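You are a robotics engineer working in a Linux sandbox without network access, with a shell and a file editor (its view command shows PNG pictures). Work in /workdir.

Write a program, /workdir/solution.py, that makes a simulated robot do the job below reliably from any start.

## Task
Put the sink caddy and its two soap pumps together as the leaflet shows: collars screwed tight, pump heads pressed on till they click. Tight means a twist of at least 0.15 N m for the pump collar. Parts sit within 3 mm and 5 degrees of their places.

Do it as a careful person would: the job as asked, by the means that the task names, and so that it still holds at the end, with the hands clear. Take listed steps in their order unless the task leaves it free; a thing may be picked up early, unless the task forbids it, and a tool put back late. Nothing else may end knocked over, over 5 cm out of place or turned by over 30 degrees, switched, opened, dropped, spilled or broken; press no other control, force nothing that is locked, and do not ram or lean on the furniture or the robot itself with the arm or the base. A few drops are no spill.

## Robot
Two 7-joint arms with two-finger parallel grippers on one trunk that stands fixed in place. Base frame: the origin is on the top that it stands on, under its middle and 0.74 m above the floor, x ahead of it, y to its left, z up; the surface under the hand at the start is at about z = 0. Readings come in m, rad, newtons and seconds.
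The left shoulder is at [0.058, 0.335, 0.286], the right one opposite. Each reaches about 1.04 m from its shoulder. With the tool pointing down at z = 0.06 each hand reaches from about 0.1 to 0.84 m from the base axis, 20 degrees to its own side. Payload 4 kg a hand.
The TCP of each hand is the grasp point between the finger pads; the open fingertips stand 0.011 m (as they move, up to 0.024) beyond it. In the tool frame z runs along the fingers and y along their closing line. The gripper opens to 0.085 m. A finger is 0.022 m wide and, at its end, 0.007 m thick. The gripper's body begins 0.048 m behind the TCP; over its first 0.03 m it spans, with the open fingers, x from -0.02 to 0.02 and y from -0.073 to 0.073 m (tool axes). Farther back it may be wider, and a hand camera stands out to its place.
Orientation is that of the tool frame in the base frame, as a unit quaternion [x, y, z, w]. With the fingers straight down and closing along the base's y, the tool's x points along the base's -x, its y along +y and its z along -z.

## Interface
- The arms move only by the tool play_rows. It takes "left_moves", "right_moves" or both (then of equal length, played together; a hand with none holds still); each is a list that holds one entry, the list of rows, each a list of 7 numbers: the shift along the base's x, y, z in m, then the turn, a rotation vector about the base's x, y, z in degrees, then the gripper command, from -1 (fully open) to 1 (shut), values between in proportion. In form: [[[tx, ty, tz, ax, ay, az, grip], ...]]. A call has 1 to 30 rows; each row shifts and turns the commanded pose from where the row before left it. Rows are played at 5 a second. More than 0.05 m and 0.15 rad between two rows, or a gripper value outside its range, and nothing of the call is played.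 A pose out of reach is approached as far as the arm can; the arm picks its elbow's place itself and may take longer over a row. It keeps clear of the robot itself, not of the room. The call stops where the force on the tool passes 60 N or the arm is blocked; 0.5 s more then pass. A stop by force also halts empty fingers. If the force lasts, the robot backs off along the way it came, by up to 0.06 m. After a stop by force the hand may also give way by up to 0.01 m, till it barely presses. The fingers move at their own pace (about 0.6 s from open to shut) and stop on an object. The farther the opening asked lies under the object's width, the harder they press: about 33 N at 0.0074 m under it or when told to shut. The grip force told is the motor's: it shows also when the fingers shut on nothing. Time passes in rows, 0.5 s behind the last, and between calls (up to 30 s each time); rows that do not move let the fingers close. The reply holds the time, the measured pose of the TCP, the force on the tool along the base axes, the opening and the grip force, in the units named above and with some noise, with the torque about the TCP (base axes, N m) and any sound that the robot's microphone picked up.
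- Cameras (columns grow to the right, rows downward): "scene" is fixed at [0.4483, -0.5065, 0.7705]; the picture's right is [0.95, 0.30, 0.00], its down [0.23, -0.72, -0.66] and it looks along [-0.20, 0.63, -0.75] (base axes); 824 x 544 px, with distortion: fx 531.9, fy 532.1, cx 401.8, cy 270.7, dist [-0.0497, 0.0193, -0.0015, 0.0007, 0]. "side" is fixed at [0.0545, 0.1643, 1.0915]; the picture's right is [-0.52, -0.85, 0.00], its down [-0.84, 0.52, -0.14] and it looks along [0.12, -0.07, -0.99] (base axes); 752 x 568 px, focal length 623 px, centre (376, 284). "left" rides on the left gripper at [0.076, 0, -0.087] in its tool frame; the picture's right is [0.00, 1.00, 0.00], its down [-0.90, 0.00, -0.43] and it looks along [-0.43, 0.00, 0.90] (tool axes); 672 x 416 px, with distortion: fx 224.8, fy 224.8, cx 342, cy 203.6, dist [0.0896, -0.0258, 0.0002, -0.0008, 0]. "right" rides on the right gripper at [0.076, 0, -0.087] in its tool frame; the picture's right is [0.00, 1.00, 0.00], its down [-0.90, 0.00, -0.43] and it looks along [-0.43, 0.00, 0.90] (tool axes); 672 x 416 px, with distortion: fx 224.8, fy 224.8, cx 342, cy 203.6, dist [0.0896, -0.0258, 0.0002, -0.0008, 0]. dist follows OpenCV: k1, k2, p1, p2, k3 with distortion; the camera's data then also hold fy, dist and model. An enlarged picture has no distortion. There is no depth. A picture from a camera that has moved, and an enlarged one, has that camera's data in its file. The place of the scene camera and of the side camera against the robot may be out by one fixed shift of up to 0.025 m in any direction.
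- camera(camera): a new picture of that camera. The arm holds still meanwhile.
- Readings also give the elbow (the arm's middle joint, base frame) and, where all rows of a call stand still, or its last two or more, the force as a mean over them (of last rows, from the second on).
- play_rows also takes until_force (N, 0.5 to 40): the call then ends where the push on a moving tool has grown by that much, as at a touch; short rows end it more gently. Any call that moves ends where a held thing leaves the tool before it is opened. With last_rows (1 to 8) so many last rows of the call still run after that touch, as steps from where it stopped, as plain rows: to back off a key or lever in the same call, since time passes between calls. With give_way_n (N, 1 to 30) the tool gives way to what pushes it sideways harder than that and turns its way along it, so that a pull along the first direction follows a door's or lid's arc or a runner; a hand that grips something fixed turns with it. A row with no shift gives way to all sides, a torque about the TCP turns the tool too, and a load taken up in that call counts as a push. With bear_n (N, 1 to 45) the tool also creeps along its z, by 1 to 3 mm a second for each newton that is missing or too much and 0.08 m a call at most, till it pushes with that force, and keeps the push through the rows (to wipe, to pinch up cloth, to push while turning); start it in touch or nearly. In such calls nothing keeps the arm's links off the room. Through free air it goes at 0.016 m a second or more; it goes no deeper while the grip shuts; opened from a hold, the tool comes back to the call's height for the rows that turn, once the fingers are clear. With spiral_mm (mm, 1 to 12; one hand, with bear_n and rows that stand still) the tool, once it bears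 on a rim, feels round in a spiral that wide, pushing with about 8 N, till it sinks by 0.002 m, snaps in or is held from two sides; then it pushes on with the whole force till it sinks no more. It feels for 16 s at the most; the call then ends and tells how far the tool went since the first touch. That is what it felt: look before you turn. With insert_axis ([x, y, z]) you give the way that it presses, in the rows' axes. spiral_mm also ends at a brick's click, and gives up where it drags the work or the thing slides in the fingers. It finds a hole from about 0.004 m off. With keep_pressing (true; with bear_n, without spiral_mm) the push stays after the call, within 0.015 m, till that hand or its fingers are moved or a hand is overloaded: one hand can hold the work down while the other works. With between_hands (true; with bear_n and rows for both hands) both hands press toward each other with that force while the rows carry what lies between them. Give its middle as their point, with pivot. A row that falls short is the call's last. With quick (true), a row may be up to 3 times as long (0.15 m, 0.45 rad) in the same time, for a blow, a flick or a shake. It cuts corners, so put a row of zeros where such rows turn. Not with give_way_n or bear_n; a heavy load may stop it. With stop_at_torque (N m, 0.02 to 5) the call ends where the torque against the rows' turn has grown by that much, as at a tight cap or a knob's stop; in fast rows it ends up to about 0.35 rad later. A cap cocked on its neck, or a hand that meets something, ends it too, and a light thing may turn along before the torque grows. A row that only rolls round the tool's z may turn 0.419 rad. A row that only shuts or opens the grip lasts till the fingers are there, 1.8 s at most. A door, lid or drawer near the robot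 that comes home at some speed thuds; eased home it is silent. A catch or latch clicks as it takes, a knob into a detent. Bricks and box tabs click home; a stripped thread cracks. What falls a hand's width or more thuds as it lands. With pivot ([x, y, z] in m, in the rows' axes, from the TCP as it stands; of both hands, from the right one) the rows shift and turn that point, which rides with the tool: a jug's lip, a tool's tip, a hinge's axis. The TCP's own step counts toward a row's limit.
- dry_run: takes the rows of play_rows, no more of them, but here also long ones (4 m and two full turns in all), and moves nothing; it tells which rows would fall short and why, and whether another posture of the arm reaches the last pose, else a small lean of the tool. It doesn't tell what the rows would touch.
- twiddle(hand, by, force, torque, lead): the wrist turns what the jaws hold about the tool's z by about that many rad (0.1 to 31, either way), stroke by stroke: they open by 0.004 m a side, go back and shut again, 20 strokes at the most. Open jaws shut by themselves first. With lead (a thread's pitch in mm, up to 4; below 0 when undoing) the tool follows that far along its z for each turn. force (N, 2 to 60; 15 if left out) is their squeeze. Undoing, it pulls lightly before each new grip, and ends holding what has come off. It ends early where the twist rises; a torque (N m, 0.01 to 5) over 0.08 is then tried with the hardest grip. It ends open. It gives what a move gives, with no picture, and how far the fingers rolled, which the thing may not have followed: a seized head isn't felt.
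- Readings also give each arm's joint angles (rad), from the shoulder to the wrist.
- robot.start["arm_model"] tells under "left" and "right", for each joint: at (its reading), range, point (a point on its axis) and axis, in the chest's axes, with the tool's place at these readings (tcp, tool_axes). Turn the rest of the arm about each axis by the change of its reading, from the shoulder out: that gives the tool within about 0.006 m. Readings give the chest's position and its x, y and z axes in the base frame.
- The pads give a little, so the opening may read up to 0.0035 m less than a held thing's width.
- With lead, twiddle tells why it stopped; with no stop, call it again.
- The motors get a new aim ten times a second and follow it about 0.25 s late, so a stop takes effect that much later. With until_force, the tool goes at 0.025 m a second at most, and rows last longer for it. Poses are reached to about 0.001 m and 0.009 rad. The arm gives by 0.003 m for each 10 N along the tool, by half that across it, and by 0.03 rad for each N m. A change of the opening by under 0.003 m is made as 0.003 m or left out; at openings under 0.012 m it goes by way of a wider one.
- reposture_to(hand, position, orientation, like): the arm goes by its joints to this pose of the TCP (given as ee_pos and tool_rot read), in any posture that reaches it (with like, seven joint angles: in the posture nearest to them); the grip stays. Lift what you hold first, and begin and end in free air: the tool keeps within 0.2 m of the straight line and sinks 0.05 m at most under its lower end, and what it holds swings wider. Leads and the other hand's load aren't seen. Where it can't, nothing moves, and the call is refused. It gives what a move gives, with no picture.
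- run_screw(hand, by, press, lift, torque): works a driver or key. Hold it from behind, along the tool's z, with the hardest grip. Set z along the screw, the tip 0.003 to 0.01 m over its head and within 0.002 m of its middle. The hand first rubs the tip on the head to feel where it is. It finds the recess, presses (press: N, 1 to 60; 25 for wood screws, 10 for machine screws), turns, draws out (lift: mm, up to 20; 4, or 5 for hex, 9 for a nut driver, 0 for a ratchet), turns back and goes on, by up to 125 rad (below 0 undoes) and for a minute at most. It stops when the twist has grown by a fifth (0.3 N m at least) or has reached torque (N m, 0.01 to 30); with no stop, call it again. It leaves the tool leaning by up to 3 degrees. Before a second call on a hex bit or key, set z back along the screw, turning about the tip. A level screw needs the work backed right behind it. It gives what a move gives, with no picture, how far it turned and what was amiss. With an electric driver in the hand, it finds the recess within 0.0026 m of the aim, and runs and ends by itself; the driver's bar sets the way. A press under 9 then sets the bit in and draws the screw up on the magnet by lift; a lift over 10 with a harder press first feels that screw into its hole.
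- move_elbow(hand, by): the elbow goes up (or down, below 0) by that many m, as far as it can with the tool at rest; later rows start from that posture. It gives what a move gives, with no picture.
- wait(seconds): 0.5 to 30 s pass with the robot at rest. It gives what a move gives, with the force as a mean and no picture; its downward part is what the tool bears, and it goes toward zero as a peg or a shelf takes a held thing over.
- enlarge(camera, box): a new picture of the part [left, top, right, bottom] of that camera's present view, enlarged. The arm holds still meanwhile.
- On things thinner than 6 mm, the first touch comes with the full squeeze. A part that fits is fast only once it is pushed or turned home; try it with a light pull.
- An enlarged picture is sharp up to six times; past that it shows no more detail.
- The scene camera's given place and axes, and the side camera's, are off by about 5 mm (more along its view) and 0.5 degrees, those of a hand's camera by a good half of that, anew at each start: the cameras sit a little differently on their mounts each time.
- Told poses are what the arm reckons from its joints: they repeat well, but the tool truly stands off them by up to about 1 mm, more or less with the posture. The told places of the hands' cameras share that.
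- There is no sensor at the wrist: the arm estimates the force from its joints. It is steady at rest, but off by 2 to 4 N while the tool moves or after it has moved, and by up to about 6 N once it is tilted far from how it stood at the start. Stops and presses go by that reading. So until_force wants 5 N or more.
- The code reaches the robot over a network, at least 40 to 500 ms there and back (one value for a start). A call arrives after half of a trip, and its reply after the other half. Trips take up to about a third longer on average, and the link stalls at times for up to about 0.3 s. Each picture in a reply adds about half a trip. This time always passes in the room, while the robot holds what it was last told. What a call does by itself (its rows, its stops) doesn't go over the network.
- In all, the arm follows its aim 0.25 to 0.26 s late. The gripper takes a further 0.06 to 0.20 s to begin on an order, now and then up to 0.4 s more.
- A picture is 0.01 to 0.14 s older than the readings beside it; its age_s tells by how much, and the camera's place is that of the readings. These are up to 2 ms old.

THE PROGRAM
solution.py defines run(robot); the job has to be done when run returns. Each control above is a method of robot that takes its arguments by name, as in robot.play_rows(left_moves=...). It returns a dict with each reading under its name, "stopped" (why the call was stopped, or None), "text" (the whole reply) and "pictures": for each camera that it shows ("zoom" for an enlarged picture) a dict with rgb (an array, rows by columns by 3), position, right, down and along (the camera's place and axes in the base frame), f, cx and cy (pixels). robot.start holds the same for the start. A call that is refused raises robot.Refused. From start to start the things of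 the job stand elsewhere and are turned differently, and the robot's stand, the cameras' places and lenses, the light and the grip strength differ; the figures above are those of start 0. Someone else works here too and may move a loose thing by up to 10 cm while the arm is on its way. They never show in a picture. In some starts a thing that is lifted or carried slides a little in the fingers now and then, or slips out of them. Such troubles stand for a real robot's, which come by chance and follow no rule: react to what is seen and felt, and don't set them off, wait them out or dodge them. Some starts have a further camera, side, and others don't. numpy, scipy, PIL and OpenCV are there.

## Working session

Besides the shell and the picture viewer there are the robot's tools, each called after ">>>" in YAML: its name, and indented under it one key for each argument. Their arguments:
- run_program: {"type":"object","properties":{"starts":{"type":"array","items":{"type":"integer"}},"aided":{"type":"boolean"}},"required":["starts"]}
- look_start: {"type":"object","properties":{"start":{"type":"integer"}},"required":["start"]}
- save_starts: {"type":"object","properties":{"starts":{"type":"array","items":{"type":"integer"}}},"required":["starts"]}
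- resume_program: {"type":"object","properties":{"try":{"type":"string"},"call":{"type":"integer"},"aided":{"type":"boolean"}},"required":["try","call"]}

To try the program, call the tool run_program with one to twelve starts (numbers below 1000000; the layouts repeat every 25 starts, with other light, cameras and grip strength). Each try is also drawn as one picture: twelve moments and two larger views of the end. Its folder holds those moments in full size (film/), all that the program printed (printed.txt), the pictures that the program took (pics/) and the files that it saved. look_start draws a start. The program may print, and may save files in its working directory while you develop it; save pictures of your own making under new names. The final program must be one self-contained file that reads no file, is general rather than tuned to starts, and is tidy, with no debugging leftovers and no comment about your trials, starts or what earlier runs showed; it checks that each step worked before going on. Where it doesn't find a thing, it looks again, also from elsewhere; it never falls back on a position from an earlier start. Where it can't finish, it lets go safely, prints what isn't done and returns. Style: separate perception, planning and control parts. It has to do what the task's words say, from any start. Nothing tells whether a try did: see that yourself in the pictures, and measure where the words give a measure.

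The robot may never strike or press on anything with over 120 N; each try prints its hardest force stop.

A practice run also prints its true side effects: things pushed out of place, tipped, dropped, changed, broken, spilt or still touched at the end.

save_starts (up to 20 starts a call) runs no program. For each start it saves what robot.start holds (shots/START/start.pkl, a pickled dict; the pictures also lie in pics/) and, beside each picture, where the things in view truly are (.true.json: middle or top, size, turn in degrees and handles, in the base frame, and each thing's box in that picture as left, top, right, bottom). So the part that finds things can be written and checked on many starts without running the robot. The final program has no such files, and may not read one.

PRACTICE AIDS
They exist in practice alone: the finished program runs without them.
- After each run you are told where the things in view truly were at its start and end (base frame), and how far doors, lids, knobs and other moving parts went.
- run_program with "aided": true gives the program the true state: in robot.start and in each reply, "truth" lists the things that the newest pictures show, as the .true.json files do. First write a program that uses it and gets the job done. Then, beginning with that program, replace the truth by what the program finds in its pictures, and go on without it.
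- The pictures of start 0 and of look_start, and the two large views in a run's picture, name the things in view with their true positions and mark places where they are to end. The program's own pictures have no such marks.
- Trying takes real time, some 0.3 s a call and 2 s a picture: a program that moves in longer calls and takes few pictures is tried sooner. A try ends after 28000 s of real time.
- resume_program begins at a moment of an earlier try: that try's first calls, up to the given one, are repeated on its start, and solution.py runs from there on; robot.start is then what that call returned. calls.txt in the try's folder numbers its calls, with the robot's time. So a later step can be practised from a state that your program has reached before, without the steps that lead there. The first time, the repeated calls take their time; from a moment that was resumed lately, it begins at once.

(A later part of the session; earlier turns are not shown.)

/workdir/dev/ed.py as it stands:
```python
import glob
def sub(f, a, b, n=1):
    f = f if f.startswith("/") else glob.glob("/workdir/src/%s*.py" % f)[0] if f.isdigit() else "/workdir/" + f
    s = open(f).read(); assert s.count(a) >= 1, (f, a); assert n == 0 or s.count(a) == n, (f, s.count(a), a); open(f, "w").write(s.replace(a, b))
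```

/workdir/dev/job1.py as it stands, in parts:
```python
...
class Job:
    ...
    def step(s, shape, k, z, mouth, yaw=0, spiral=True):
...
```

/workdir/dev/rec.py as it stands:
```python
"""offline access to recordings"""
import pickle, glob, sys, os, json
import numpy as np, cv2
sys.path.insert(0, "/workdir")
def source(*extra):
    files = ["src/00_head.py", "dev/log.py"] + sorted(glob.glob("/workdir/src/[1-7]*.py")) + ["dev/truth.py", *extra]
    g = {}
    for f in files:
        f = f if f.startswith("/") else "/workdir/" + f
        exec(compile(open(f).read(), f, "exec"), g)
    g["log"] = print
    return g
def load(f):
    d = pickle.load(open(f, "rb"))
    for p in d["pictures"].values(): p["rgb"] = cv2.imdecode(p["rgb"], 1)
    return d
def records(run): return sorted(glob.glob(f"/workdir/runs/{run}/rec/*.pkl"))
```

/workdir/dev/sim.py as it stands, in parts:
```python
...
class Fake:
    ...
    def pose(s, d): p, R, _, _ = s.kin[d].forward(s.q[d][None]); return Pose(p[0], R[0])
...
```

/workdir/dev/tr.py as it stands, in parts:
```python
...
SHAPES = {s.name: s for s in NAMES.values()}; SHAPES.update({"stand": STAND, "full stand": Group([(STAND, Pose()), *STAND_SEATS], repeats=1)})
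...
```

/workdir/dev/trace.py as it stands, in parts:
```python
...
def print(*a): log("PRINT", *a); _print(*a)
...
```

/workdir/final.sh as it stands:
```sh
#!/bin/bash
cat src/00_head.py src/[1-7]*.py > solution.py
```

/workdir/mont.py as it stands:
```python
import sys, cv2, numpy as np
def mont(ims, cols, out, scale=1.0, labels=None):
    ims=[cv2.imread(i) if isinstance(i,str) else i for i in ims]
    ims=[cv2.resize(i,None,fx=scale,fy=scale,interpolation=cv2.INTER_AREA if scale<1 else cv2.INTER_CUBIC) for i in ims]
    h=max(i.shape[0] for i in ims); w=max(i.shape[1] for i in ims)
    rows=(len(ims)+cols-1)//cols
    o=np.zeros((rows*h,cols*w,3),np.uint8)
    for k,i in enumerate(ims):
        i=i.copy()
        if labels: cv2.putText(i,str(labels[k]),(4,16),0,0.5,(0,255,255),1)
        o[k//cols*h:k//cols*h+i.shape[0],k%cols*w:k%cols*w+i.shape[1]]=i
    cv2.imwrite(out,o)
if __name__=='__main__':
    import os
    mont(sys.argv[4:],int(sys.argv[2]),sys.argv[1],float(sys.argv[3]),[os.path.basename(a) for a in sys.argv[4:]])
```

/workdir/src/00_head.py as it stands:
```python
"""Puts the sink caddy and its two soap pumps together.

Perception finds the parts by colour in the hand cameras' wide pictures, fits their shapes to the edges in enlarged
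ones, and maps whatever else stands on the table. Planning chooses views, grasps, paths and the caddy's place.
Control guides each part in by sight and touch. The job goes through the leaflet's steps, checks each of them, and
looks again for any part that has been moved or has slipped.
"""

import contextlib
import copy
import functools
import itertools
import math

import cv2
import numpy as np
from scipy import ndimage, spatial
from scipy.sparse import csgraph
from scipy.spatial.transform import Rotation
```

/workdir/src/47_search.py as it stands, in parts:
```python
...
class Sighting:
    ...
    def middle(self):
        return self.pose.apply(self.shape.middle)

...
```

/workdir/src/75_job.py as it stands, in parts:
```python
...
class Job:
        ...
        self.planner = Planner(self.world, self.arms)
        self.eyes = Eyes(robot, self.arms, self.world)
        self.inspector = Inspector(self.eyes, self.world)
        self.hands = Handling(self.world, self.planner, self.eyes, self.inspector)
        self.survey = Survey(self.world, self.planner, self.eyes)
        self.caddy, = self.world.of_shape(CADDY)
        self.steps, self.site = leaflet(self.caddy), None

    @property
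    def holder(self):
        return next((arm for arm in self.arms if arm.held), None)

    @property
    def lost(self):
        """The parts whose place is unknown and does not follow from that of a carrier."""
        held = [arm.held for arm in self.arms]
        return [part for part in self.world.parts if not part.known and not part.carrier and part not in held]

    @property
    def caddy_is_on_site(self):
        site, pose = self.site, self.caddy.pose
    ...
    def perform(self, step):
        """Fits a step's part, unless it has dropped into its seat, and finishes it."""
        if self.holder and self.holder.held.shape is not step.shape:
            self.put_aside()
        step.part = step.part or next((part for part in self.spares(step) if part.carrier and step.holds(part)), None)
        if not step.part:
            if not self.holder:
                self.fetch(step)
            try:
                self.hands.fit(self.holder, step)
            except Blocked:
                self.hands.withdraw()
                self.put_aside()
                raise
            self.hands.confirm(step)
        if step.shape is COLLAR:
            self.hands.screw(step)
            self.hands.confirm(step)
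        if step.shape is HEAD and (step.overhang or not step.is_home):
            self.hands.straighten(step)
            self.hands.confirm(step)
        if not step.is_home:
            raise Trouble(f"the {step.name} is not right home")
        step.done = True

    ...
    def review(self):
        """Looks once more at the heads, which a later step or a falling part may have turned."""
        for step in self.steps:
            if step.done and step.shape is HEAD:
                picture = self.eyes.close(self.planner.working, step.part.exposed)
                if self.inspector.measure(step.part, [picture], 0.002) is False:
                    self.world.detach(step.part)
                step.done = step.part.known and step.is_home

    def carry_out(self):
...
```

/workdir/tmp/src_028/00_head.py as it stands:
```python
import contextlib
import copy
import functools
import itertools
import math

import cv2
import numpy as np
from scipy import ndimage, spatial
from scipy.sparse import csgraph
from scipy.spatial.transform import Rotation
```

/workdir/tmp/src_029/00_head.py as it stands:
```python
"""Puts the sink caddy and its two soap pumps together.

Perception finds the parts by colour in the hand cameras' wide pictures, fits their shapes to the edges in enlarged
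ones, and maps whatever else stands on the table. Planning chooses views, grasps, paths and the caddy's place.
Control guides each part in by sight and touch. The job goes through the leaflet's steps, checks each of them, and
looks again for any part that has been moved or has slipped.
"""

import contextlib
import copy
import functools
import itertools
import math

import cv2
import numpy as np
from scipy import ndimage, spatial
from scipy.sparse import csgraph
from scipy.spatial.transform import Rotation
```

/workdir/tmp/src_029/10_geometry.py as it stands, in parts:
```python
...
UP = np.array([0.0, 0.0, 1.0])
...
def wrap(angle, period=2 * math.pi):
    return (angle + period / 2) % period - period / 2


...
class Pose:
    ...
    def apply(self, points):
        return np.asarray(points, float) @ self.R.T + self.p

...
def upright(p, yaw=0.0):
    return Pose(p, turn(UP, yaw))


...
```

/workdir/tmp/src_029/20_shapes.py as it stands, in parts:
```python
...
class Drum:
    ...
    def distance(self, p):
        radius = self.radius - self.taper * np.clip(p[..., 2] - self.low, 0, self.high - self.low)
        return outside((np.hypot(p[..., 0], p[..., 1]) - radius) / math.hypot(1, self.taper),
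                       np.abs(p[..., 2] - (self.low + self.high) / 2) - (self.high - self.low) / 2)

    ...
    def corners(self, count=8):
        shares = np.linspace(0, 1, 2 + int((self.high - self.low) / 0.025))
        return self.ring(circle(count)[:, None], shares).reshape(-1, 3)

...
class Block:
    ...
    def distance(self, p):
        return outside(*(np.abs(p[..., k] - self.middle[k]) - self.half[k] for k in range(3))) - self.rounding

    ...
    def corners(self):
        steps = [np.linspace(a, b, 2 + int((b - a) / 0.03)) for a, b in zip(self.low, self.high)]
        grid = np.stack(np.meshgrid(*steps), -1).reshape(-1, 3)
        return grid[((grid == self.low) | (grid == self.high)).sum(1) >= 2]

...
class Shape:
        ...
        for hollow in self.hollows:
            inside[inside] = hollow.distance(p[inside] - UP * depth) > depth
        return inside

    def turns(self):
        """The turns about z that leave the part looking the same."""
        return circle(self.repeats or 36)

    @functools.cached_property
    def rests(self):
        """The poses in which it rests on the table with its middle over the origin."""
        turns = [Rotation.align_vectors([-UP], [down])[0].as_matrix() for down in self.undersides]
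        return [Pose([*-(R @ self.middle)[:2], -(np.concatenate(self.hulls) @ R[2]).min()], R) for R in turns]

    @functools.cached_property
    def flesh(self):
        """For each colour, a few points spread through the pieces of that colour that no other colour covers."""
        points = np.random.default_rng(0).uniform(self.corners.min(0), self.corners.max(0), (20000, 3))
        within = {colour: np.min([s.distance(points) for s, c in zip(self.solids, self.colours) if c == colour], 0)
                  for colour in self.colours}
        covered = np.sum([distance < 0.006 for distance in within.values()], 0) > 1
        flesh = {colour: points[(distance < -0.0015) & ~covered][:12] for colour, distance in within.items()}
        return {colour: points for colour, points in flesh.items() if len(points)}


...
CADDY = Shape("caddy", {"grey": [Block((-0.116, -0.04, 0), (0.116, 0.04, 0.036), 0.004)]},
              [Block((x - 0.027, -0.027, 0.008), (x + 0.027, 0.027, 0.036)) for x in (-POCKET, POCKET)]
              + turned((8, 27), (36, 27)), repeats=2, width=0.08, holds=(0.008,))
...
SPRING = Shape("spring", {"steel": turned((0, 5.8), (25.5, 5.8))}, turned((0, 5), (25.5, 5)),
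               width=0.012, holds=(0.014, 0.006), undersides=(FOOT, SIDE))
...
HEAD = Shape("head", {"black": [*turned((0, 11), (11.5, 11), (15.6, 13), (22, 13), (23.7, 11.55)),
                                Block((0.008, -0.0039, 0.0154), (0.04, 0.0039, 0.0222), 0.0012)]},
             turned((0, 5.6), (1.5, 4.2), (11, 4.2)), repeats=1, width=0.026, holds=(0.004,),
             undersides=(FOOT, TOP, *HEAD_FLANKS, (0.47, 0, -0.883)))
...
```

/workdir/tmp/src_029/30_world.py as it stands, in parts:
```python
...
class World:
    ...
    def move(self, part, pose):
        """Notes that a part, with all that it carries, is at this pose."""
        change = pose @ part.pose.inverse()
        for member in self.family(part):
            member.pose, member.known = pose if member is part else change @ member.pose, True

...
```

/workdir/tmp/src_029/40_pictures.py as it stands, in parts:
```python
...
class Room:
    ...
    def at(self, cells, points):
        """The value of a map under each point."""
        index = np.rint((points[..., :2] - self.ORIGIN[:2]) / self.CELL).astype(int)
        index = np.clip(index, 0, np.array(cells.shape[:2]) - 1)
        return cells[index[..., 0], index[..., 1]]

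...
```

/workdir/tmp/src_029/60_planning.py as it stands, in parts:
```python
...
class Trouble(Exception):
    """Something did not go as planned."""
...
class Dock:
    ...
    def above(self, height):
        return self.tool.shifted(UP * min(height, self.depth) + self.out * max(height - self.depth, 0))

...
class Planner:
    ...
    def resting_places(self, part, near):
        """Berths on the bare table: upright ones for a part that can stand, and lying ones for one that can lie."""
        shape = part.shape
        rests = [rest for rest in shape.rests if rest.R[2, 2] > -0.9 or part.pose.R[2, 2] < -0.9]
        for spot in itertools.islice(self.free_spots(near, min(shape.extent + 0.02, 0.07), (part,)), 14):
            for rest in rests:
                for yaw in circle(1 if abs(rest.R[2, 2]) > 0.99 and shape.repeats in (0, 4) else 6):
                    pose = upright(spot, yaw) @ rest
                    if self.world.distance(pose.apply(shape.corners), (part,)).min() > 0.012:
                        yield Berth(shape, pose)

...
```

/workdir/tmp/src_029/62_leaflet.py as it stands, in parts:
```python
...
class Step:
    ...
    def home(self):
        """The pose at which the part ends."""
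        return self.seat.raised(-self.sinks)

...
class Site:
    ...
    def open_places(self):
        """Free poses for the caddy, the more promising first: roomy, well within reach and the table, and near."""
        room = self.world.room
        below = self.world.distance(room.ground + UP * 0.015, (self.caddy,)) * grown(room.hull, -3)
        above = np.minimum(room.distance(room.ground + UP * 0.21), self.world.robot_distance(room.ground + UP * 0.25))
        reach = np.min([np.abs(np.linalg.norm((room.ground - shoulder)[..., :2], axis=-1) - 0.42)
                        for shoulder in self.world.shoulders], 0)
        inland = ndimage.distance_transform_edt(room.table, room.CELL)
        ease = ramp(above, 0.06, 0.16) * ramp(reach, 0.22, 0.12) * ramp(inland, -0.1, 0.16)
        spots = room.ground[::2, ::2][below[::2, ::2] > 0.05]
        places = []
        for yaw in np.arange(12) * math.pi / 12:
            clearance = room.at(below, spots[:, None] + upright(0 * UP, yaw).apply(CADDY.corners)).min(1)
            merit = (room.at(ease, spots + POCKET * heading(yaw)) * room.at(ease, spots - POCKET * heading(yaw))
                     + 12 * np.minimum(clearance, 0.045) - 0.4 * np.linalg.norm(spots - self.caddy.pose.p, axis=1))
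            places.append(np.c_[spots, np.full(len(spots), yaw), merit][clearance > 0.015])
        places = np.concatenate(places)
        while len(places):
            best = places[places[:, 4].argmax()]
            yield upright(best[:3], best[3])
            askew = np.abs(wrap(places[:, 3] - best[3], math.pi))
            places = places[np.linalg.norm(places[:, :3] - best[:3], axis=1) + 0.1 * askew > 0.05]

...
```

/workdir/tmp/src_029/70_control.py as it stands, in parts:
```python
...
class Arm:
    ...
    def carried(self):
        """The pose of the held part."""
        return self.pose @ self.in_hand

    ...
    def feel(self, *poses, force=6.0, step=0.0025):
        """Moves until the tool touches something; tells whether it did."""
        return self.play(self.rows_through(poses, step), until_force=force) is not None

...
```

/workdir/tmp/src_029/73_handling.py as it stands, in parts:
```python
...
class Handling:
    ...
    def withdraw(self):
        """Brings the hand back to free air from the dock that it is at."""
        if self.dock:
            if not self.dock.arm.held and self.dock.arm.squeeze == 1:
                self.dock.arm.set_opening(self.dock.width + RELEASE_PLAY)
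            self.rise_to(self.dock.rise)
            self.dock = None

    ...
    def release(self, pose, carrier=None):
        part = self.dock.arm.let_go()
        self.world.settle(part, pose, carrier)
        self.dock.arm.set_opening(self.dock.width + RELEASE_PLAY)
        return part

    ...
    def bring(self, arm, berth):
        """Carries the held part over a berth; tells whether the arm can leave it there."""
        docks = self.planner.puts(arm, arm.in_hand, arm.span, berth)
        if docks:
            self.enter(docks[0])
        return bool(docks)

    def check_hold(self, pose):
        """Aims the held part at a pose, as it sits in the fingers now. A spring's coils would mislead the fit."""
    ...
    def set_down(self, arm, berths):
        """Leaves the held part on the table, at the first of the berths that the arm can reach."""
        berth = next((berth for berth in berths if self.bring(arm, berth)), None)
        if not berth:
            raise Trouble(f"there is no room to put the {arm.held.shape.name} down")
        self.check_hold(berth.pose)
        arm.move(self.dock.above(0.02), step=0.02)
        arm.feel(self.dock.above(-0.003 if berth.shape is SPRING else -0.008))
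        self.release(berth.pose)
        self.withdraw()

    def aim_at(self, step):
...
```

```bash
cd /workdir; python3 - <<'E'
import sys; sys.path.insert(0,"dev")
from ed import sub
sub("62", '''    @property
    def is_home(self):
        askew = self.shape is HEAD and abs(wrap(self.part.pose.yaw - self.home.yaw)) > math.radians(2.5)
        return self.part.middle[2] - self.home.apply(self.shape.middle)[2] < 0.004 and not askew
''', '''    def is_home(self, degrees=2.5):
        """Whether the part is right down in its seat, and a head's spout within so many degrees of its way."""
        askew = self.shape is HEAD and abs(wrap(self.part.pose.yaw - self.home.yaw)) > math.radians(degrees)
        return self.part.middle[2] - self.home.apply(self.shape.middle)[2] < 0.004 and not askew
''')
sub("75", "(step.overhang or not step.is_home):", "(step.overhang or not step.is_home()):")
sub("75", "        if not step.is_home:\n", "        if not step.is_home():\n")
sub("75", "step.part.known and step.is_home\n", "step.part.known and step.is_home(degrees=4)\n")
sub("62", '''        places = []
        for yaw in np.arange(12) * math.pi / 12:
            clearance = room.at(below, spots[:, None] + upright(0 * UP, yaw).apply(CADDY.corners)).min(1)
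''', '''        places = []
        for yaw in np.arange(12) * math.pi / 12:
            clearance = room.at(below, spots[:, None] + upright(0 * UP, yaw).apply(CADDY.footprint)).min(1)
''')
sub("60", "if self.world.distance(pose.apply(shape.corners), (part,)).min() > 0.012:",
          "if self.world.distance(pose.apply(np.r_[shape.corners, shape.footprint]), (part,)).min() > 0.012:")
sub("20", '''    @functools.cached_property
    def flesh(self):
''', '''    @functools.cached_property
    def footprint(self):
        """Points, close together, all over the face that it stands on."""
        foot = self.corners[self.corners[:, 2] == 0]
        return np.unique((foot * np.linspace(0, 1, 5)[:, None, None]).reshape(-1, 3), axis=0)

    @functools.cached_property
    def flesh(self):
''')
sub("73", '''        """Leaves the held part on the table, at the first of the berths that the arm can reach."""
        berth = next((berth for berth in berths if self.bring(arm, berth)), None)
        if not berth:
            raise Trouble(f"there is no room to put the {arm.held.shape.name} down")
        self.check_hold(berth.pose)
        arm.move(self.dock.above(0.02), step=0.02)
        arm.feel(self.dock.above(-0.003 if berth.shape is SPRING else -0.008))
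        self.release(berth.pose)
        self.withdraw()
''', '''        """Leaves the held part on the table, at the first of the berths that the arm can reach. The caddy, which
        hides much of the table, goes on to the next one if it meets something on its way down."""
        for berth in berths:
            if self.bring(arm, berth):
                self.check_hold(berth.pose)
                arm.move(self.dock.above(0.035 if berth.shape is CADDY else 0.02), step=0.02)
                arm.feel(self.dock.above(-0.003 if berth.shape is SPRING else -0.008))
                if berth.shape is not CADDY or arm.carried.p[2] < 0.008:
                    self.release(berth.pose)
                    return self.withdraw()
                self.withdraw()
        raise Trouble(f"there is no room to put the {arm.held.shape.name} down")
''')
E
grep -n "is_home" src/*.py dev/*.py | head; cd dev; python3 - <<'E'
from tr import *
for s in SHAPES.values(): print(s.name, len(s.corners), len(s.footprint), s.corners[:,2].min())
f=CADDY.footprint
g=np.stack(np.meshgrid(np.linspace(-.116,.116,100),np.linspace(-.04,.04,40),[0]),-1).reshape(-1,3)
print(spatial.distance.cdist(g,f).min(1).max())
E
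sed -n 1,60p sim.py
```

```text
src/62_leaflet.py:68:    def is_home(self, degrees=2.5):
src/75_job.py:221:        if step.shape is HEAD and (step.overhang or not step.is_home()):
src/75_job.py:224:        if not step.is_home():
src/75_job.py:265:                step.done = step.part.known and step.is_home(degrees=4)
caddy 48 89 0.0
amber bottle 64 33 0.0
green bottle 64 33 0.0
barrel 88 33 0.0
spring 24 33 0.0
plunger 48 33 0.0
collar 40 33 0.0
head 52 33 0.0
cup 24 33 0.0
brush 80 33 0.0
stand 88 157 0.0
stand 360 157 0.0
0.017426409404469594
"""offline run of the job's logic with a kinematic robot and perfect sight"""
from rec import *
import time, traceback
G = source(); globals().update({k: v for k, v in G.items() if not k.startswith("__")})
np.set_printoptions(precision=3, suppress=True, linewidth=200)
VERBOSE = os.environ.get("V")
class Fake:
    class Refused(Exception): pass
    def __init__(s, k):
        s.start = pickle.load(open(f"/workdir/shots/{k}/start.pkl", "rb")); s.t = 0; s.n = dict(rows=0, repost=0)
        s.kin = {d: Kinematics(s.start, d) for d in ("left", "right")}
        s.q = {d: np.array(s.start[d + "_joint angles"]) for d in s.kin}; s.w = {d: 0.085 for d in s.kin}; s.turned = 0
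    def pose(s, d): p, R, _, _ = s.kin[d].forward(s.q[d][None]); return Pose(p[0], R[0])
    def reply(s, stopped=None, **more):
        r = dict(stopped=stopped, text="", **more)
        for d in s.kin:
            P = s.pose(d); r.update({d + "_ee_pos": P.p, d + "_tool_rot": Rotation.from_matrix(P.R).as_quat(), d + "_joint angles": s.q[d].copy(), d + "_gripper_width": s.w[d]})
        return r
    def goto(s, d, P):
        q = s.q[d][None].copy()
        for _ in range(3): s.kin[d]._approach(q, P.p[None], P.R[None], list(range(7)))
        s.q[d] = np.clip(q[0], *s.kin[d].limits.T)
    def play_rows(s, until_force=None, **k):
        d = "left" if "left_moves" in k else "right"; rows = k[d + "_moves"][0]; P = s.pose(d); dock = s.job.hands.dock; s.t += 0.7
        arm = s.job.arms[d == "right"]
        for row in rows:
            assert np.linalg.norm(row[:3]) <= 0.05 and np.linalg.norm(np.radians(row[3:6])) <= 0.419
            P = Pose(P.p + row[:3], Rotation.from_rotvec(row[3:6], degrees=True).as_matrix() @ P.R); s.t += 0.2
            if until_force and arm.held and P.p[2] < dock.tool.p[2] - 0.0005:
                s.goto(d, dock.tool); r = s.reply("touch"); r["text"] = "heard: snap"; return r
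            s.goto(d, P); w = (1 - row[6]) / 2 * 0.085
            s.w[d] = dock.width if row[6] == 1 and dock else (s.w[d] if row[6] == 1 else w)
        return s.reply()
    def reposture_to(s, hand, position, orientation, like):
        s.t += 1.25 + 2.8 * np.abs(s.q[hand] - like).max(); s.n["repost"] += 1
        s.q[hand] = np.array(like); s.goto(hand, Pose(position, Rotation.from_quat(orientation).as_matrix())); return s.reply()
    def twiddle(s, hand, by, **k):
        s.t += 4.5 + 2 * by; s.turned += by; done = s.turned > 18.8
        P = s.pose(hand)
        for a in np.linspace(0, by, 12): s.goto(hand, P.spun(a))
        if done: s.turned = 0
        return s.reply("torque" if done else None, **{"fingers rolled": by})
    def wait(s, seconds): return s.reply()
def simulate(k, change=None):
    robot = Fake(k); job = robot.job = Job(robot); data = pickle.load(open(f"/workdir/tmp/room{k}.pkl", "rb"))
    job.world.room.__dict__.update(data["room"])
    for part, (p, R) in zip(job.world.parts, data["poses"]): part.pose, part.known = Pose(p, R), True
    job.explore = lambda: None
    site_cost = Site.cost
    def cost(self, pose):
        c = site_cost(self, pose)
        if VERBOSE: print("site", pose.p, "%.0f" % math.degrees(pose.yaw), c)
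        return c
    Site.cost = cost
    job.eyes.close = lambda *a, **k: None
    job.inspector.measure = lambda *a, **k: True
    job.inspector.measure_held = lambda *a, **k: None
    job.inspector.seated = lambda *a, **k: 0.0
    if change: change(job)
    notes = []
```

```bash
cd /workdir; sed -i 's/(foot \* np.linspace(0, 1, 5)\[:, None, None\])/(foot * np.linspace(0, 1, 9)[:, None, None])/' src/20_shapes.py; sed -n 60,120p dev/sim.py; cd dev; export OMP_NUM_THREADS=1; (timeout 550 python3 sim.py 1 2 7 > ../tmp/s1.txt 2>&1 &  timeout 550 python3 sim.py 10 11 > ../tmp/s2.txt 2>&1; wait); cut -c1-220 ../tmp/s1.txt ../tmp/s2.txt | tail -30
```

```text
    notes = []
    enter = job.hands.enter
    def logged(dock):
        tilt = math.degrees(math.acos(min(1, -dock.tool.R[2, 2]))) * np.sign(dock.tool.R[2, 0])
        notes.append("%s%s:%s%.0f(%.1f)" % ("+" if dock.arm.held else "", dock.shape.name[:4], dock.arm.side[0], tilt, dock.cost))
        if VERBOSE: print(notes[-1], dock.tool.p, "t %.0f cpu %.0f" % (robot.t, time.process_time()), flush=True)
        enter(dock)
    job.hands.enter = logged
    route = job.planner.route
    def why(arm, goal):
        r = route(arm, goal)
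        if r is None and VERBOSE:
            P = job.planner; q = np.array([arm.joints, arm.kinematics.solve(goal)[0]]); g, h = P.gaps(arm, q, arm.opening, arm.load, other_arm=True); g0, _ = P.gaps(arm, q, arm.opening, arm.load)
            print("  NO ROUTE", arm.side, arm.pose.p, "->", goal.p, "gaps", g.min(1), g.argmin(1), "without other", g0.min(1), g0.argmin(1), "other", P.other(arm).pose.p, "q", q[0], q[1])
        return r
    job.planner.route = why
    c0 = time.process_time()
    try: job.carry_out()
    except Trouble as e: print("FAILED", e)
    job.stand_clear(); Site.cost = site_cost
    print(k, "done", sum(s.done for s in job.steps), "t %.0f cpu %.0f" % (robot.t, time.process_time() - c0), robot.n, "parked", len(job.hands.parked)); print("   ", " ".join(notes), flush=True)
    return job
if __name__ == "__main__":
    for k in map(int, sys.argv[1:]): simulate(k)
1 done 14 t 777 cpu 58 {'rows': 0, 'repost': 22} parked 2
    cadd:r-15(1.5) +cadd:r-15(0.8) ambe:r0(0.5) +ambe:r0(0.7) gree:r0(0.1) +gree:r0(0.1) barr:r0(0.3) +barr:r0(1.0) barr:r0(0.6) +barr:r0(0.4) spri:r0(0.1) +spri:r0(1.0) spri:r15(0.9) +spri:r15(0.8) plun:r-15(1.4) +plun:
2 done 14 t 672 cpu 27 {'rows': 0, 'repost': 14} parked 2
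    cadd:r0(1.4) +cadd:r0(0.3) ambe:r-30(2.0) +ambe:r-30(0.9) gree:r-15(1.2) +gree:r-15(0.6) barr:r0(0.2) +barr:r0(0.4) barr:r0(0.0) +barr:r0(0.5) spri:r0(0.2) +spri:r0(0.5) spri:r0(0.7) +spri:r0(0.6) plun:r0(0.3) +plun:
7 done 14 t 688 cpu 30 {'rows': 0, 'repost': 15} parked 2
    cadd:r-45(2.6) +cadd:r-45(1.8) ambe:r-15(0.8) +ambe:r-15(0.7) gree:r0(0.1) +gree:r0(0.1) barr:r-15(0.6) +barr:r-15(0.8) barr:r-15(0.7) +barr:r-15(0.8) spri:r0(0.1) +spri:r0(1.0) spri:r-15(1.1) +spri:r-15(0.8) plun:r-
10 done 14 t 659 cpu 34 {'rows': 0, 'repost': 12} parked 2
    cadd:r-15(1.4) +cadd:r-15(1.4) ambe:r0(0.1) +ambe:r0(0.7) gree:r0(0.5) +gree:r0(0.8) barr:r0(0.1) +barr:r0(1.0) barr:r0(0.0) +barr:r0(1.1) spri:r0(0.0) +spri:r0(1.0) spri:r-30(1.9) +spri:r-30(1.2) plun:r0(0.3) +plun:
11 done 14 t 735 cpu 45 {'rows': 0, 'repost': 17} parked 2
    cadd:r0(0.4) +cadd:r0(0.1) ambe:r0(0.1) +ambe:r0(0.2) gree:r0(0.1) +gree:r0(0.1) barr:r0(0.2) +barr:r0(0.4) barr:r0(0.1) +barr:r0(0.4) spri:l0(1.3) +spri:l0(0.5) spri:l-30(3.6) +spri:l-30(1.4) plun:l0(0.5) +plun:l0(0
```

```bash
cd /workdir; ./final.sh; python3 -m py_compile solution.py; awk 'length>120' solution.py | wc -l; python3 dev/unused.py; cp solution.py tmp/solution_031.py; rm -rf tmp/src_031; cp -r src tmp/src_031
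```

```text
0
unused def run
unused arg __init__ shape
unused arg __init__ others
UNDEFINED top step
UNDEFINED top x
UNDEFINED top self
3000 lines
```

>>> run_program:
  starts: [19,20,21,22,23,24,62,67]

```text
start 19: the program ran to its end; ended at 1097 s after 715 calls; force stops 0; side effects: none; picture: runs/031_start19/film.png
truly, at the start (base frame, m): sink caddy middle [0.234, -0.302, 0.018], turned 109.0 degrees; amber soap bottle middle [0.354, -0.299, 0.052], turned -98.0 degrees; pump barrel middle [0.287, -0.564, 0.072], turned 174.0 degrees; pump spring middle [0.342, -0.145, 0.013], turned 54.0 degrees; pump plunger middle [0.197, -0.555, 0.041], turned 174.0 degrees; green soap bottle middle [0.322, -0.756, 0.052], turned 85.0 degrees; pump barrel middle [0.243, -0.559, 0.072], turned 174.0 degrees; pump spring middle [0.239, -0.884, 0.013], turned -41.0 degrees; pump plunger middle [0.157, -0.551, 0.041], turned 174.0 degrees; brush cup middle [0.174, -0.078, 0.024], turned -125.0 degrees; pot brush middle [0.431, -0.032, 0.041], turned -38.0 degrees; pump collar middle [0.422, -0.281, 0.015], turned 8.0 degrees; pump head middle [0.335, -0.466, 0.012], turned 85.0 degrees; pump collar middle [0.481, -0.445, 0.015], turned -164.0 degrees; pump head middle [0.505, -0.59, 0.012], turned 42.0 degrees; drip stand middle [0.221, -0.557, 0.038], turned -96.0 degrees
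truly, at the end (base frame, m): sink caddy middle [0.121, -0.71, 0.018], turned 135.0 degrees; amber soap bottle middle [0.175, -0.764, 0.06], turned -134.0 degrees; pump spring middle [0.069, -0.656, 0.095], turned 65.0 degrees; pump plunger middle [0.068, -0.657, 0.135], turned 144.0 degrees; green soap bottle middle [0.068, -0.657, 0.06], turned 47.0 degrees; pump barrel middle [0.068, -0.656, 0.071], turned 156.0 degrees; pump spring middle [0.175, -0.764, 0.095], turned -47.0 degrees; pump plunger middle [0.175, -0.764, 0.135], turned 175.0 degrees; brush cup middle [0.121, -0.711, 0.032], turned 1.0 degrees; pot brush middle [0.12, -0.711, 0.053], turned -32.0 degrees; pump collar middle [0.068, -0.657, 0.114], turned -6.0 degrees; pump head middle [0.078, -0.647, 0.161], turned 135.0 degrees; pump collar middle [0.175, -0.764, 0.114], turned 179.0 degrees; pump head middle [0.185, -0.754, 0.161], turned 135.0 degrees; fan grille middle [0.294, 0.852, 0.015], turned -75.0 degrees; fan housing middle [0.29, 0.618, 0.042], turned -90.0 degrees
truly, parts that move: window handle turns from 0 (shut) to 90 (open) degrees: 0 at the start, 0 to 0 on the way, 0 at the end
Setback: the collar is not where it was.
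All steps are done.

start 20: the program ran to its end; ended at 1259 s after 711 calls; force stops 0; side effects: none; picture: runs/031_start20/film.png
truly, at the start (base frame, m): sink caddy middle [0.239, -0.358, 0.018], turned -83.0 degrees; amber soap bottle middle [0.454, -0.263, 0.052], turned -34.0 degrees; pump barrel middle [0.43, -0.675, 0.072], turned -173.0 degrees; pump spring middle [0.265, -0.15, 0.013], turned -92.0 degrees; pump plunger middle [0.341, -0.686, 0.041], turned -173.0 degrees; green soap bottle middle [0.156, -0.773, 0.052], turned 39.0 degrees; pump barrel middle [0.386, -0.681, 0.072], turned -173.0 degrees; pump spring middle [0.232, -0.912, 0.013], turned 118.0 degrees; pump plunger middle [0.301, -0.691, 0.041], turned -173.0 degrees; brush cup middle [0.444, -0.351, 0.024], turned -169.0 degrees; pot brush middle [0.344, -0.179, 0.041], turned 90.0 degrees; pump collar middle [0.264, -0.587, 0.015], turned -7.0 degrees; pump head middle [0.394, -0.561, 0.012], turned 10.0 degrees; pump collar middle [0.331, -0.519, 0.015], turned -172.0 degrees; pump head middle [0.449, -0.479, 0.012], turned -151.0 degrees; drip stand middle [0.365, -0.683, 0.038], turned -83.0 degrees
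truly, at the end (base frame, m): sink caddy middle [0.1, -0.672, 0.018], turned -137.0 degrees; amber soap bottle middle [0.155, -0.62, 0.06], turned 42.0 degrees; pump barrel middle [0.156, -0.62, 0.071], turned -178.0 degrees; pump spring middle [0.046, -0.726, 0.095], turned -86.0 degrees; pump plunger middle [0.045, -0.725, 0.135], turned -173.0 degrees; green soap bottle middle [0.045, -0.725, 0.06], turned 44.0 degrees; pump barrel middle [0.045, -0.726, 0.071], turned -176.0 degrees; pump spring middle [0.155, -0.621, 0.095], turned 113.0 degrees; pump plunger middle [0.156, -0.621, 0.135], turned -175.0 degrees; brush cup middle [0.1, -0.672, 0.032], turned -36.0 degrees; pot brush middle [0.1, -0.672, 0.053], turned 84.0 degrees; pump collar middle [0.045, -0.725, 0.114], turned -21.0 degrees; pump head middle [0.146, -0.611, 0.161], turned -137.0 degrees; pump collar middle [0.155, -0.62, 0.114], turned 175.0 degrees; pump head middle [0.035, -0.715, 0.161], turned -134.0 degrees; fan grille middle [0.294, 0.752, 0.015], turned -75.0 degrees
truly, parts that move: window handle turns from 0 (shut) to 90 (open) degrees: 0 at the start, 0 to 0 on the way, 0 at the end
Setback: the fingers did not close on the head.
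All steps are done.

start 21: the program ran to its end; ended at 1211 s after 737 calls; force stops 0; side effects: none; picture: runs/031_start21/film.png
truly, at the start (base frame, m): sink caddy middle [0.318, -0.367, 0.018], turned 5.0 degrees; amber soap bottle middle [0.511, -0.436, 0.052], turned -135.0 degrees; pump barrel middle [0.291, -0.58, 0.072], turned 155.0 degrees; pump spring middle [0.354, 0.091, 0.013], turned 33.0 degrees; pump plunger middle [0.21, -0.542, 0.041], turned 155.0 degrees; green soap bottle middle [0.2, -0.716, 0.052], turned 134.0 degrees; pump barrel middle [0.252, -0.561, 0.072], turned 155.0 degrees; pump spring middle [0.021, -0.429, 0.013], turned 113.0 degrees; pump plunger middle [0.174, -0.525, 0.041], turned 155.0 degrees; brush cup middle [0.151, -0.199, 0.024], turned -95.0 degrees; pot brush middle [0.236, -0.003, 0.041], turned 45.0 degrees; pump collar middle [0.052, -0.231, 0.015], turned 48.0 degrees; pump head middle [0.15, -0.437, 0.012], turned 180.0 degrees; pump collar middle [0.29, -0.679, 0.015], turned 173.0 degrees; pump head middle [0.065, -0.643, 0.012], turned -80.0 degrees; leaflet middle [0.56, -0.114, 0.133], turned -91.0 degrees
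truly, at the end (base frame, m): sink caddy middle [0.4, -0.49, 0.018], turned -60.0 degrees; amber soap bottle middle [0.437, -0.555, 0.06], turned -150.0 degrees; pump barrel middle [0.437, -0.555, 0.071], turned -179.0 degrees; pump spring middle [0.436, -0.555, 0.095], turned 63.0 degrees; pump plunger middle [0.362, -0.424, 0.135], turned 150.0 degrees; green soap bottle middle [0.362, -0.424, 0.06], turned 121.0 degrees; pump barrel middle [0.361, -0.424, 0.071], turned -170.0 degrees; pump spring middle [0.362, -0.424, 0.095], turned 124.0 degrees; pump plunger middle [0.438, -0.555, 0.135], turned 149.0 degrees; brush cup middle [0.399, -0.489, 0.032], turned 177.0 degrees; pot brush middle [0.399, -0.489, 0.053], turned 25.0 degrees; pump collar middle [0.362, -0.424, 0.114], turned 64.0 degrees; pump head middle [0.373, -0.416, 0.161], turned 122.0 degrees; pump collar middle [0.437, -0.555, 0.114], turned 163.0 degrees; pump head middle [0.45, -0.549, 0.161], turned 121.0 degrees; fan housing middle [0.24, 0.668, 0.042], turned -90.0 degrees
All steps are done.

start 22: the program ran to its end; ended at 1268 s after 726 calls; force stops 0; side effects: none; picture: runs/031_start22/film.png
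truly, at the start (base frame, m): sink caddy middle [0.257, -0.333, 0.018], turned 83.0 degrees; amber soap bottle middle [0.377, -0.157, 0.052], turned -51.0 degrees; pump barrel middle [0.257, -0.567, 0.072], turned 170.0 degrees; pump spring middle [0.242, -0.083, 0.013], turned 61.0 degrees; pump plunger middle [0.168, -0.55, 0.041], turned 170.0 degrees; green soap bottle middle [0.276, -0.888, 0.052], turned -84.0 degrees; pump barrel middle [0.213, -0.559, 0.072], turned 170.0 degrees; pump spring middle [0.334, -0.863, 0.013], turned 101.0 degrees; pump plunger middle [0.129, -0.543, 0.041], turned 170.0 degrees; brush cup middle [0.118, -0.163, 0.024], turned -179.0 degrees; pot brush middle [0.394, -0.423, 0.041], turned 106.0 degrees; pump collar middle [0.452, -0.244, 0.015], turned 68.0 degrees; pump head middle [0.458, -0.535, 0.012], turned 69.0 degrees; pump collar middle [0.443, -0.964, 0.015], turned -157.0 degrees; pump head middle [0.242, -0.667, 0.012], turned -158.0 degrees; thumb nut middle [0.385, 0.046, 0.008], turned 180.0 degrees
truly, at the end (base frame, m): sink caddy middle [0.12, -0.73, 0.018], turned -45.0 degrees; amber soap bottle middle [0.066, -0.677, 0.06], turned -46.0 degrees; pump barrel middle [0.066, -0.676, 0.071], turned 165.0 degrees; pump spring middle [0.173, -0.784, 0.095], turned 69.0 degrees; pump plunger middle [0.173, -0.785, 0.135], turned 171.0 degrees; green soap bottle middle [0.173, -0.785, 0.06], turned -45.0 degrees; pump spring middle [0.066, -0.677, 0.095], turned 119.0 degrees; pump plunger middle [0.066, -0.677, 0.135], turned 165.0 degrees; brush cup middle [0.119, -0.73, 0.032], turned -107.0 degrees; pot brush middle [0.119, -0.73, 0.053], turned 130.0 degrees; pump collar middle [0.173, -0.785, 0.114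], turned 59.0 degrees; pump head middle [0.163, -0.794, 0.161], turned -45.0 degrees; pump collar middle [0.066, -0.677, 0.114], turned -102.0 degrees; pump head middle [0.056, -0.687, 0.161], turned -45.0 degrees; drip stand middle [0.192, -0.555, 0.038], turned -100.0 degrees; fan housing middle [0.29, 0.518, 0.042], turned -90.0 degrees
All steps are done.

start 23: the program ran to its end; ended at 1004 s after 662 calls; force stops 0; side effects: none; picture: runs/031_start23/film.png
truly, at the start (base frame, m): sink caddy middle [0.291, -0.332, 0.018], turned -105.0 degrees; amber soap bottle middle [0.416, -0.309, 0.052], turned 170.0 degrees; pump barrel middle [0.215, -0.598, 0.072], turned -179.0 degrees; pump spring middle [0.183, -0.223, 0.013], turned 57.0 degrees; pump plunger middle [0.125, -0.6, 0.041], turned -179.0 degrees; green soap bottle middle [0.295, -0.7, 0.052], turned -38.0 degrees; pump barrel middle [0.171, -0.599, 0.072], turned -179.0 degrees; pump spring middle [0.498, -0.792, 0.013], turned 87.0 degrees; pump plunger middle [0.085, -0.601, 0.041], turned -179.0 degrees; brush cup middle [0.225, -0.145, 0.024], turned -46.0 degrees; pot brush middle [0.407, -0.147, 0.041], turned -45.0 degrees; pump collar middle [0.181, -0.373, 0.015], turned -161.0 degrees; pump head middle [0.304, -0.52, 0.012], turned -98.0 degrees; pump collar middle [0.286, -0.792, 0.015], turned 55.0 degrees; pump head middle [0.4, -0.514, 0.012], turned -174.0 degrees; leaflet middle [0.596, -0.143, 0.133], turned -92.0 degrees
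truly, at the end (base frame, m): sink caddy middle [0.46, -0.65, 0.018], turned -120.0 degrees; amber soap bottle middle [0.498, -0.584, 0.06], turned 149.0 degrees; pump spring middle [0.423, -0.718, 0.095], turned 44.0 degrees; pump plunger middle [0.422, -0.717, 0.135], turned -177.0 degrees; green soap bottle middle [0.422, -0.717, 0.06], turned -30.0 degrees; pump barrel middle [0.423, -0.717, 0.071], turned 179.0 degrees; pump spring middle [0.498, -0.585, 0.095], turned 104.0 degrees; pump plunger middle [0.498, -0.584, 0.135], turned 178.0 degrees; brush cup middle [0.46, -0.65, 0.032], turned -45.0 degrees; pot brush middle [0.46, -0.65, 0.053], turned -155.0 degrees; pump collar middle [0.422, -0.717, 0.114], turned 50.0 degrees; pump head middle [0.41, -0.71, 0.161], turned -119.0 degrees; pump collar middle [0.498, -0.584, 0.114], turned 45.0 degrees; pump head middle [0.486, -0.578, 0.161], turned -119.0 degrees; fan grille middle [0.294, 0.752, 0.015], turned -75.0 degrees; drip stand middle [0.149, -0.6, 0.038], turned -89.0 degrees
Setback: the head is not where it was.
All steps are done.

start 24: the program ran to its end; ended at 1306 s after 704 calls; force stops 0; side effects: none; picture: runs/031_start24/film.png
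truly, at the start (base frame, m): sink caddy middle [0.228, -0.489, 0.018], turned 33.0 degrees; amber soap bottle middle [0.441, -0.499, 0.052], turned 27.0 degrees; pump barrel middle [0.251, -0.734, 0.072], turned -178.0 degrees; pump spring middle [0.147, -0.325, 0.013], turned -135.0 degrees; pump plunger middle [0.161, -0.738, 0.041], turned -178.0 degrees; green soap bottle middle [0.401, -0.604, 0.052], turned 68.0 degrees; pump barrel middle [0.207, -0.736, 0.072], turned -178.0 degrees; pump spring middle [0.287, -0.648, 0.013], turned 52.0 degrees; pump plunger middle [0.121, -0.739, 0.041], turned -178.0 degrees; brush cup middle [0.192, -0.209, 0.024], turned 88.0 degrees; pot brush middle [0.295, -0.327, 0.041], turned -50.0 degrees; pump collar middle [0.345, -0.247, 0.015], turned 135.0 degrees; pump head middle [0.564, -0.732, 0.012], turned 120.0 degrees; pump collar middle [0.295, -0.826, 0.015], turned -155.0 degrees; pump head middle [0.38, -0.775, 0.012], turned 26.0 degrees; drip stand middle [0.185, -0.737, 0.038], turned -88.0 degrees
truly, at the end (base frame, m): sink caddy middle [0.14, -0.61, 0.018], turned 15.0 degrees; amber soap bottle middle [0.214, -0.592, 0.06], turned 14.0 degrees; pump barrel middle [0.215, -0.592, 0.071], turned -175.0 degrees; pump spring middle [0.067, -0.629, 0.095], turned -133.0 degrees; pump plunger middle [0.066, -0.629, 0.135], turned -140.0 degrees; green soap bottle middle [0.066, -0.63, 0.06], turned 105.0 degrees; pump barrel middle [0.066, -0.629, 0.071], turned -175.0 degrees; pump spring middle [0.214, -0.592, 0.095], turned 62.0 degrees; pump plunger middle [0.214, -0.592, 0.135], turned -178.0 degrees; brush cup middle [0.14, -0.61, 0.032], turned -6.0 degrees; pot brush middle [0.14, -0.612,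 0.053], turned -104.0 degrees; pump collar middle [0.066, -0.63, 0.114], turned -7.0 degrees; pump head middle [0.211, -0.578, 0.161], turned -165.0 degrees; pump collar middle [0.214, -0.592, 0.114], turned -164.0 degrees; pump head middle [0.063, -0.616, 0.161], turned -166.0 degrees; drip stand middle [0.185, -0.737, 0.038], turned -88.0 degrees
All steps are done.

start 62: the program ran to its end; ended at 1139 s after 661 calls; force stops 0; side effects: none; picture: runs/031_start62/film.png
truly, at the start (base frame, m): sink caddy middle [0.265, -0.419, 0.018], turned -96.0 degrees; amber soap bottle middle [0.551, -0.7, 0.052], turned -132.0 degrees; pump barrel middle [0.348, -0.786, 0.072], turned -169.0 degrees; pump spring middle [0.386, -0.471, 0.013], turned -180.0 degrees; pump plunger middle [0.26, -0.803, 0.041], turned -169.0 degrees; green soap bottle middle [0.341, -0.588, 0.052], turned -114.0 degrees; pump barrel middle [0.305, -0.794, 0.072], turned -169.0 degrees; pump spring middle [0.122, -0.721, 0.013], turned -69.0 degrees; pump plunger middle [0.221, -0.81, 0.041], turned -169.0 degrees; brush cup middle [0.374, -0.23, 0.024], turned -102.0 degrees; pot brush middle [0.252, -0.257, 0.041], turned 160.0 degrees; pump collar middle [0.431, -0.389, 0.015], turned -56.0 degrees; pump head middle [0.166, -0.598, 0.012], turned 15.0 degrees; pump collar middle [0.494, -0.795, 0.015], turned 106.0 degrees; pump head middle [0.238, -0.59, 0.012], turned 171.0 degrees; thumb nut middle [0.385, -0.054, 0.008], turned 180.0 degrees
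truly, at the end (base frame, m): sink caddy middle [0.339, -0.41, 0.018], turned -105.0 degrees; amber soap bottle middle [0.359, -0.337, 0.06], turned -104.0 degrees; pump barrel middle [0.318, -0.484, 0.071], turned -165.0 degrees; pump spring middle [0.319, -0.483, 0.095], turned -163.0 degrees; pump plunger middle [0.318, -0.484, 0.135], turned -76.0 degrees; green soap bottle middle [0.319, -0.484, 0.06], turned -104.0 degrees; pump barrel middle [0.359, -0.337, 0.071], turned -155.0 degrees; pump spring middle [0.359, -0.337, 0.095], turned -65.0 degrees; pump plunger middle [0.359, -0.337, 0.135], turned -167.0 degrees; brush cup middle [0.339, -0.409, 0.032], turned -118.0 degrees; pot brush middle [0.339, -0.41, 0.053], turned 105.0 degrees; pump collar middle [0.319, -0.484, 0.114], turned -61.0 degrees; pump head middle [0.305, -0.48, 0.161], turned -105.0 degrees; pump collar middle [0.359, -0.337, 0.114], turned 99.0 degrees; pump head middle [0.346, -0.333, 0.161], turned -104.0 degrees; drip stand middle [0.284, -0.798, 0.038], turned -79.0 degrees
All steps are done.

start 67: the program ran to its end; ended at 1116 s after 728 calls; force stops 0; side effects: none; picture: runs/031_start67/film.png
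truly, at the start (base frame, m): sink caddy middle [0.294, -0.381, 0.018], turned 114.0 degrees; amber soap bottle middle [0.462, -0.381, 0.052], turned -118.0 degrees; pump barrel middle [0.327, -0.56, 0.072], turned -178.0 degrees; pump spring middle [0.12, -0.018, 0.013], turned 161.0 degrees; pump plunger middle [0.237, -0.563, 0.041], turned -178.0 degrees; green soap bottle middle [0.279, -0.682, 0.052], turned -121.0 degrees; pump barrel middle [0.283, -0.562, 0.072], turned -178.0 degrees; pump spring middle [0.482, -0.536, 0.013], turned -33.0 degrees; pump plunger middle [0.197, -0.565, 0.041], turned -178.0 degrees; brush cup middle [0.129, -0.183, 0.024], turned -55.0 degrees; pot brush middle [0.213, -0.198, 0.041], turned -132.0 degrees; pump collar middle [0.287, -0.135, 0.015], turned 75.0 degrees; pump head middle [0.427, -0.539, 0.012], turned -102.0 degrees; pump collar middle [0.358, -0.691, 0.015], turned 131.0 degrees; pump head middle [0.035, -0.56, 0.012], turned 60.0 degrees; leaflet middle [0.541, -0.069, 0.133], turned -94.0 degrees
truly, at the end (base frame, m): sink caddy middle [0.293, -0.381, 0.018], turned 114.0 degrees; amber soap bottle middle [0.263, -0.311, 0.06], turned 25.0 degrees; pump barrel middle [0.263, -0.311, 0.071], turned -176.0 degrees; pump spring middle [0.324, -0.45, 0.095], turned 143.0 degrees; pump plunger middle [0.324, -0.451, 0.135], turned -169.0 degrees; green soap bottle middle [0.324, -0.451, 0.06], turned -154.0 degrees; pump barrel middle [0.324, -0.45, 0.071], turned 178.0 degrees; pump spring middle [0.264, -0.311, 0.095], turned -35.0 degrees; pump plunger middle [0.263, -0.311, 0.135], turned -168.0 degrees; brush cup middle [0.293, -0.381, 0.032], turned 8.0 degrees; pot brush middle [0.294, -0.38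, 0.053], turned -137.0 degrees; pump collar middle [0.263, -0.311, 0.114], turned 58.0 degrees; pump head middle [0.251, -0.317, 0.161], turned -65.0 degrees; pump collar middle [0.324, -0.451, 0.114], turned 131.0 degrees; pump head middle [0.312, -0.457, 0.161], turned -65.0 degrees; fan grille middle [0.294, 0.852, 0.015], turned -75.0 degrees
truly, parts that move: window handle turns from 0 (shut) to 90 (open) degrees: 0 at the start, 0 to 0 on the way, 0 at the end
Setback: the collar is not where it was.
All steps are done.
```

```bash
cd /workdir; python3 - <<'E'
import cv2,glob
from mont import mont
ims=[];lab=[]
for k in (19,20,21,22,23,24,62,67):
    f=sorted(glob.glob(f'runs/031_start{k}/film/*.png'))[-1]
    im=cv2.imread(f); ims.append(im[100:,100:540]); lab.append(k)
mont(ims,4,'tmp/m1.png',0.9,lab)
E
```

```text
(no output)
```

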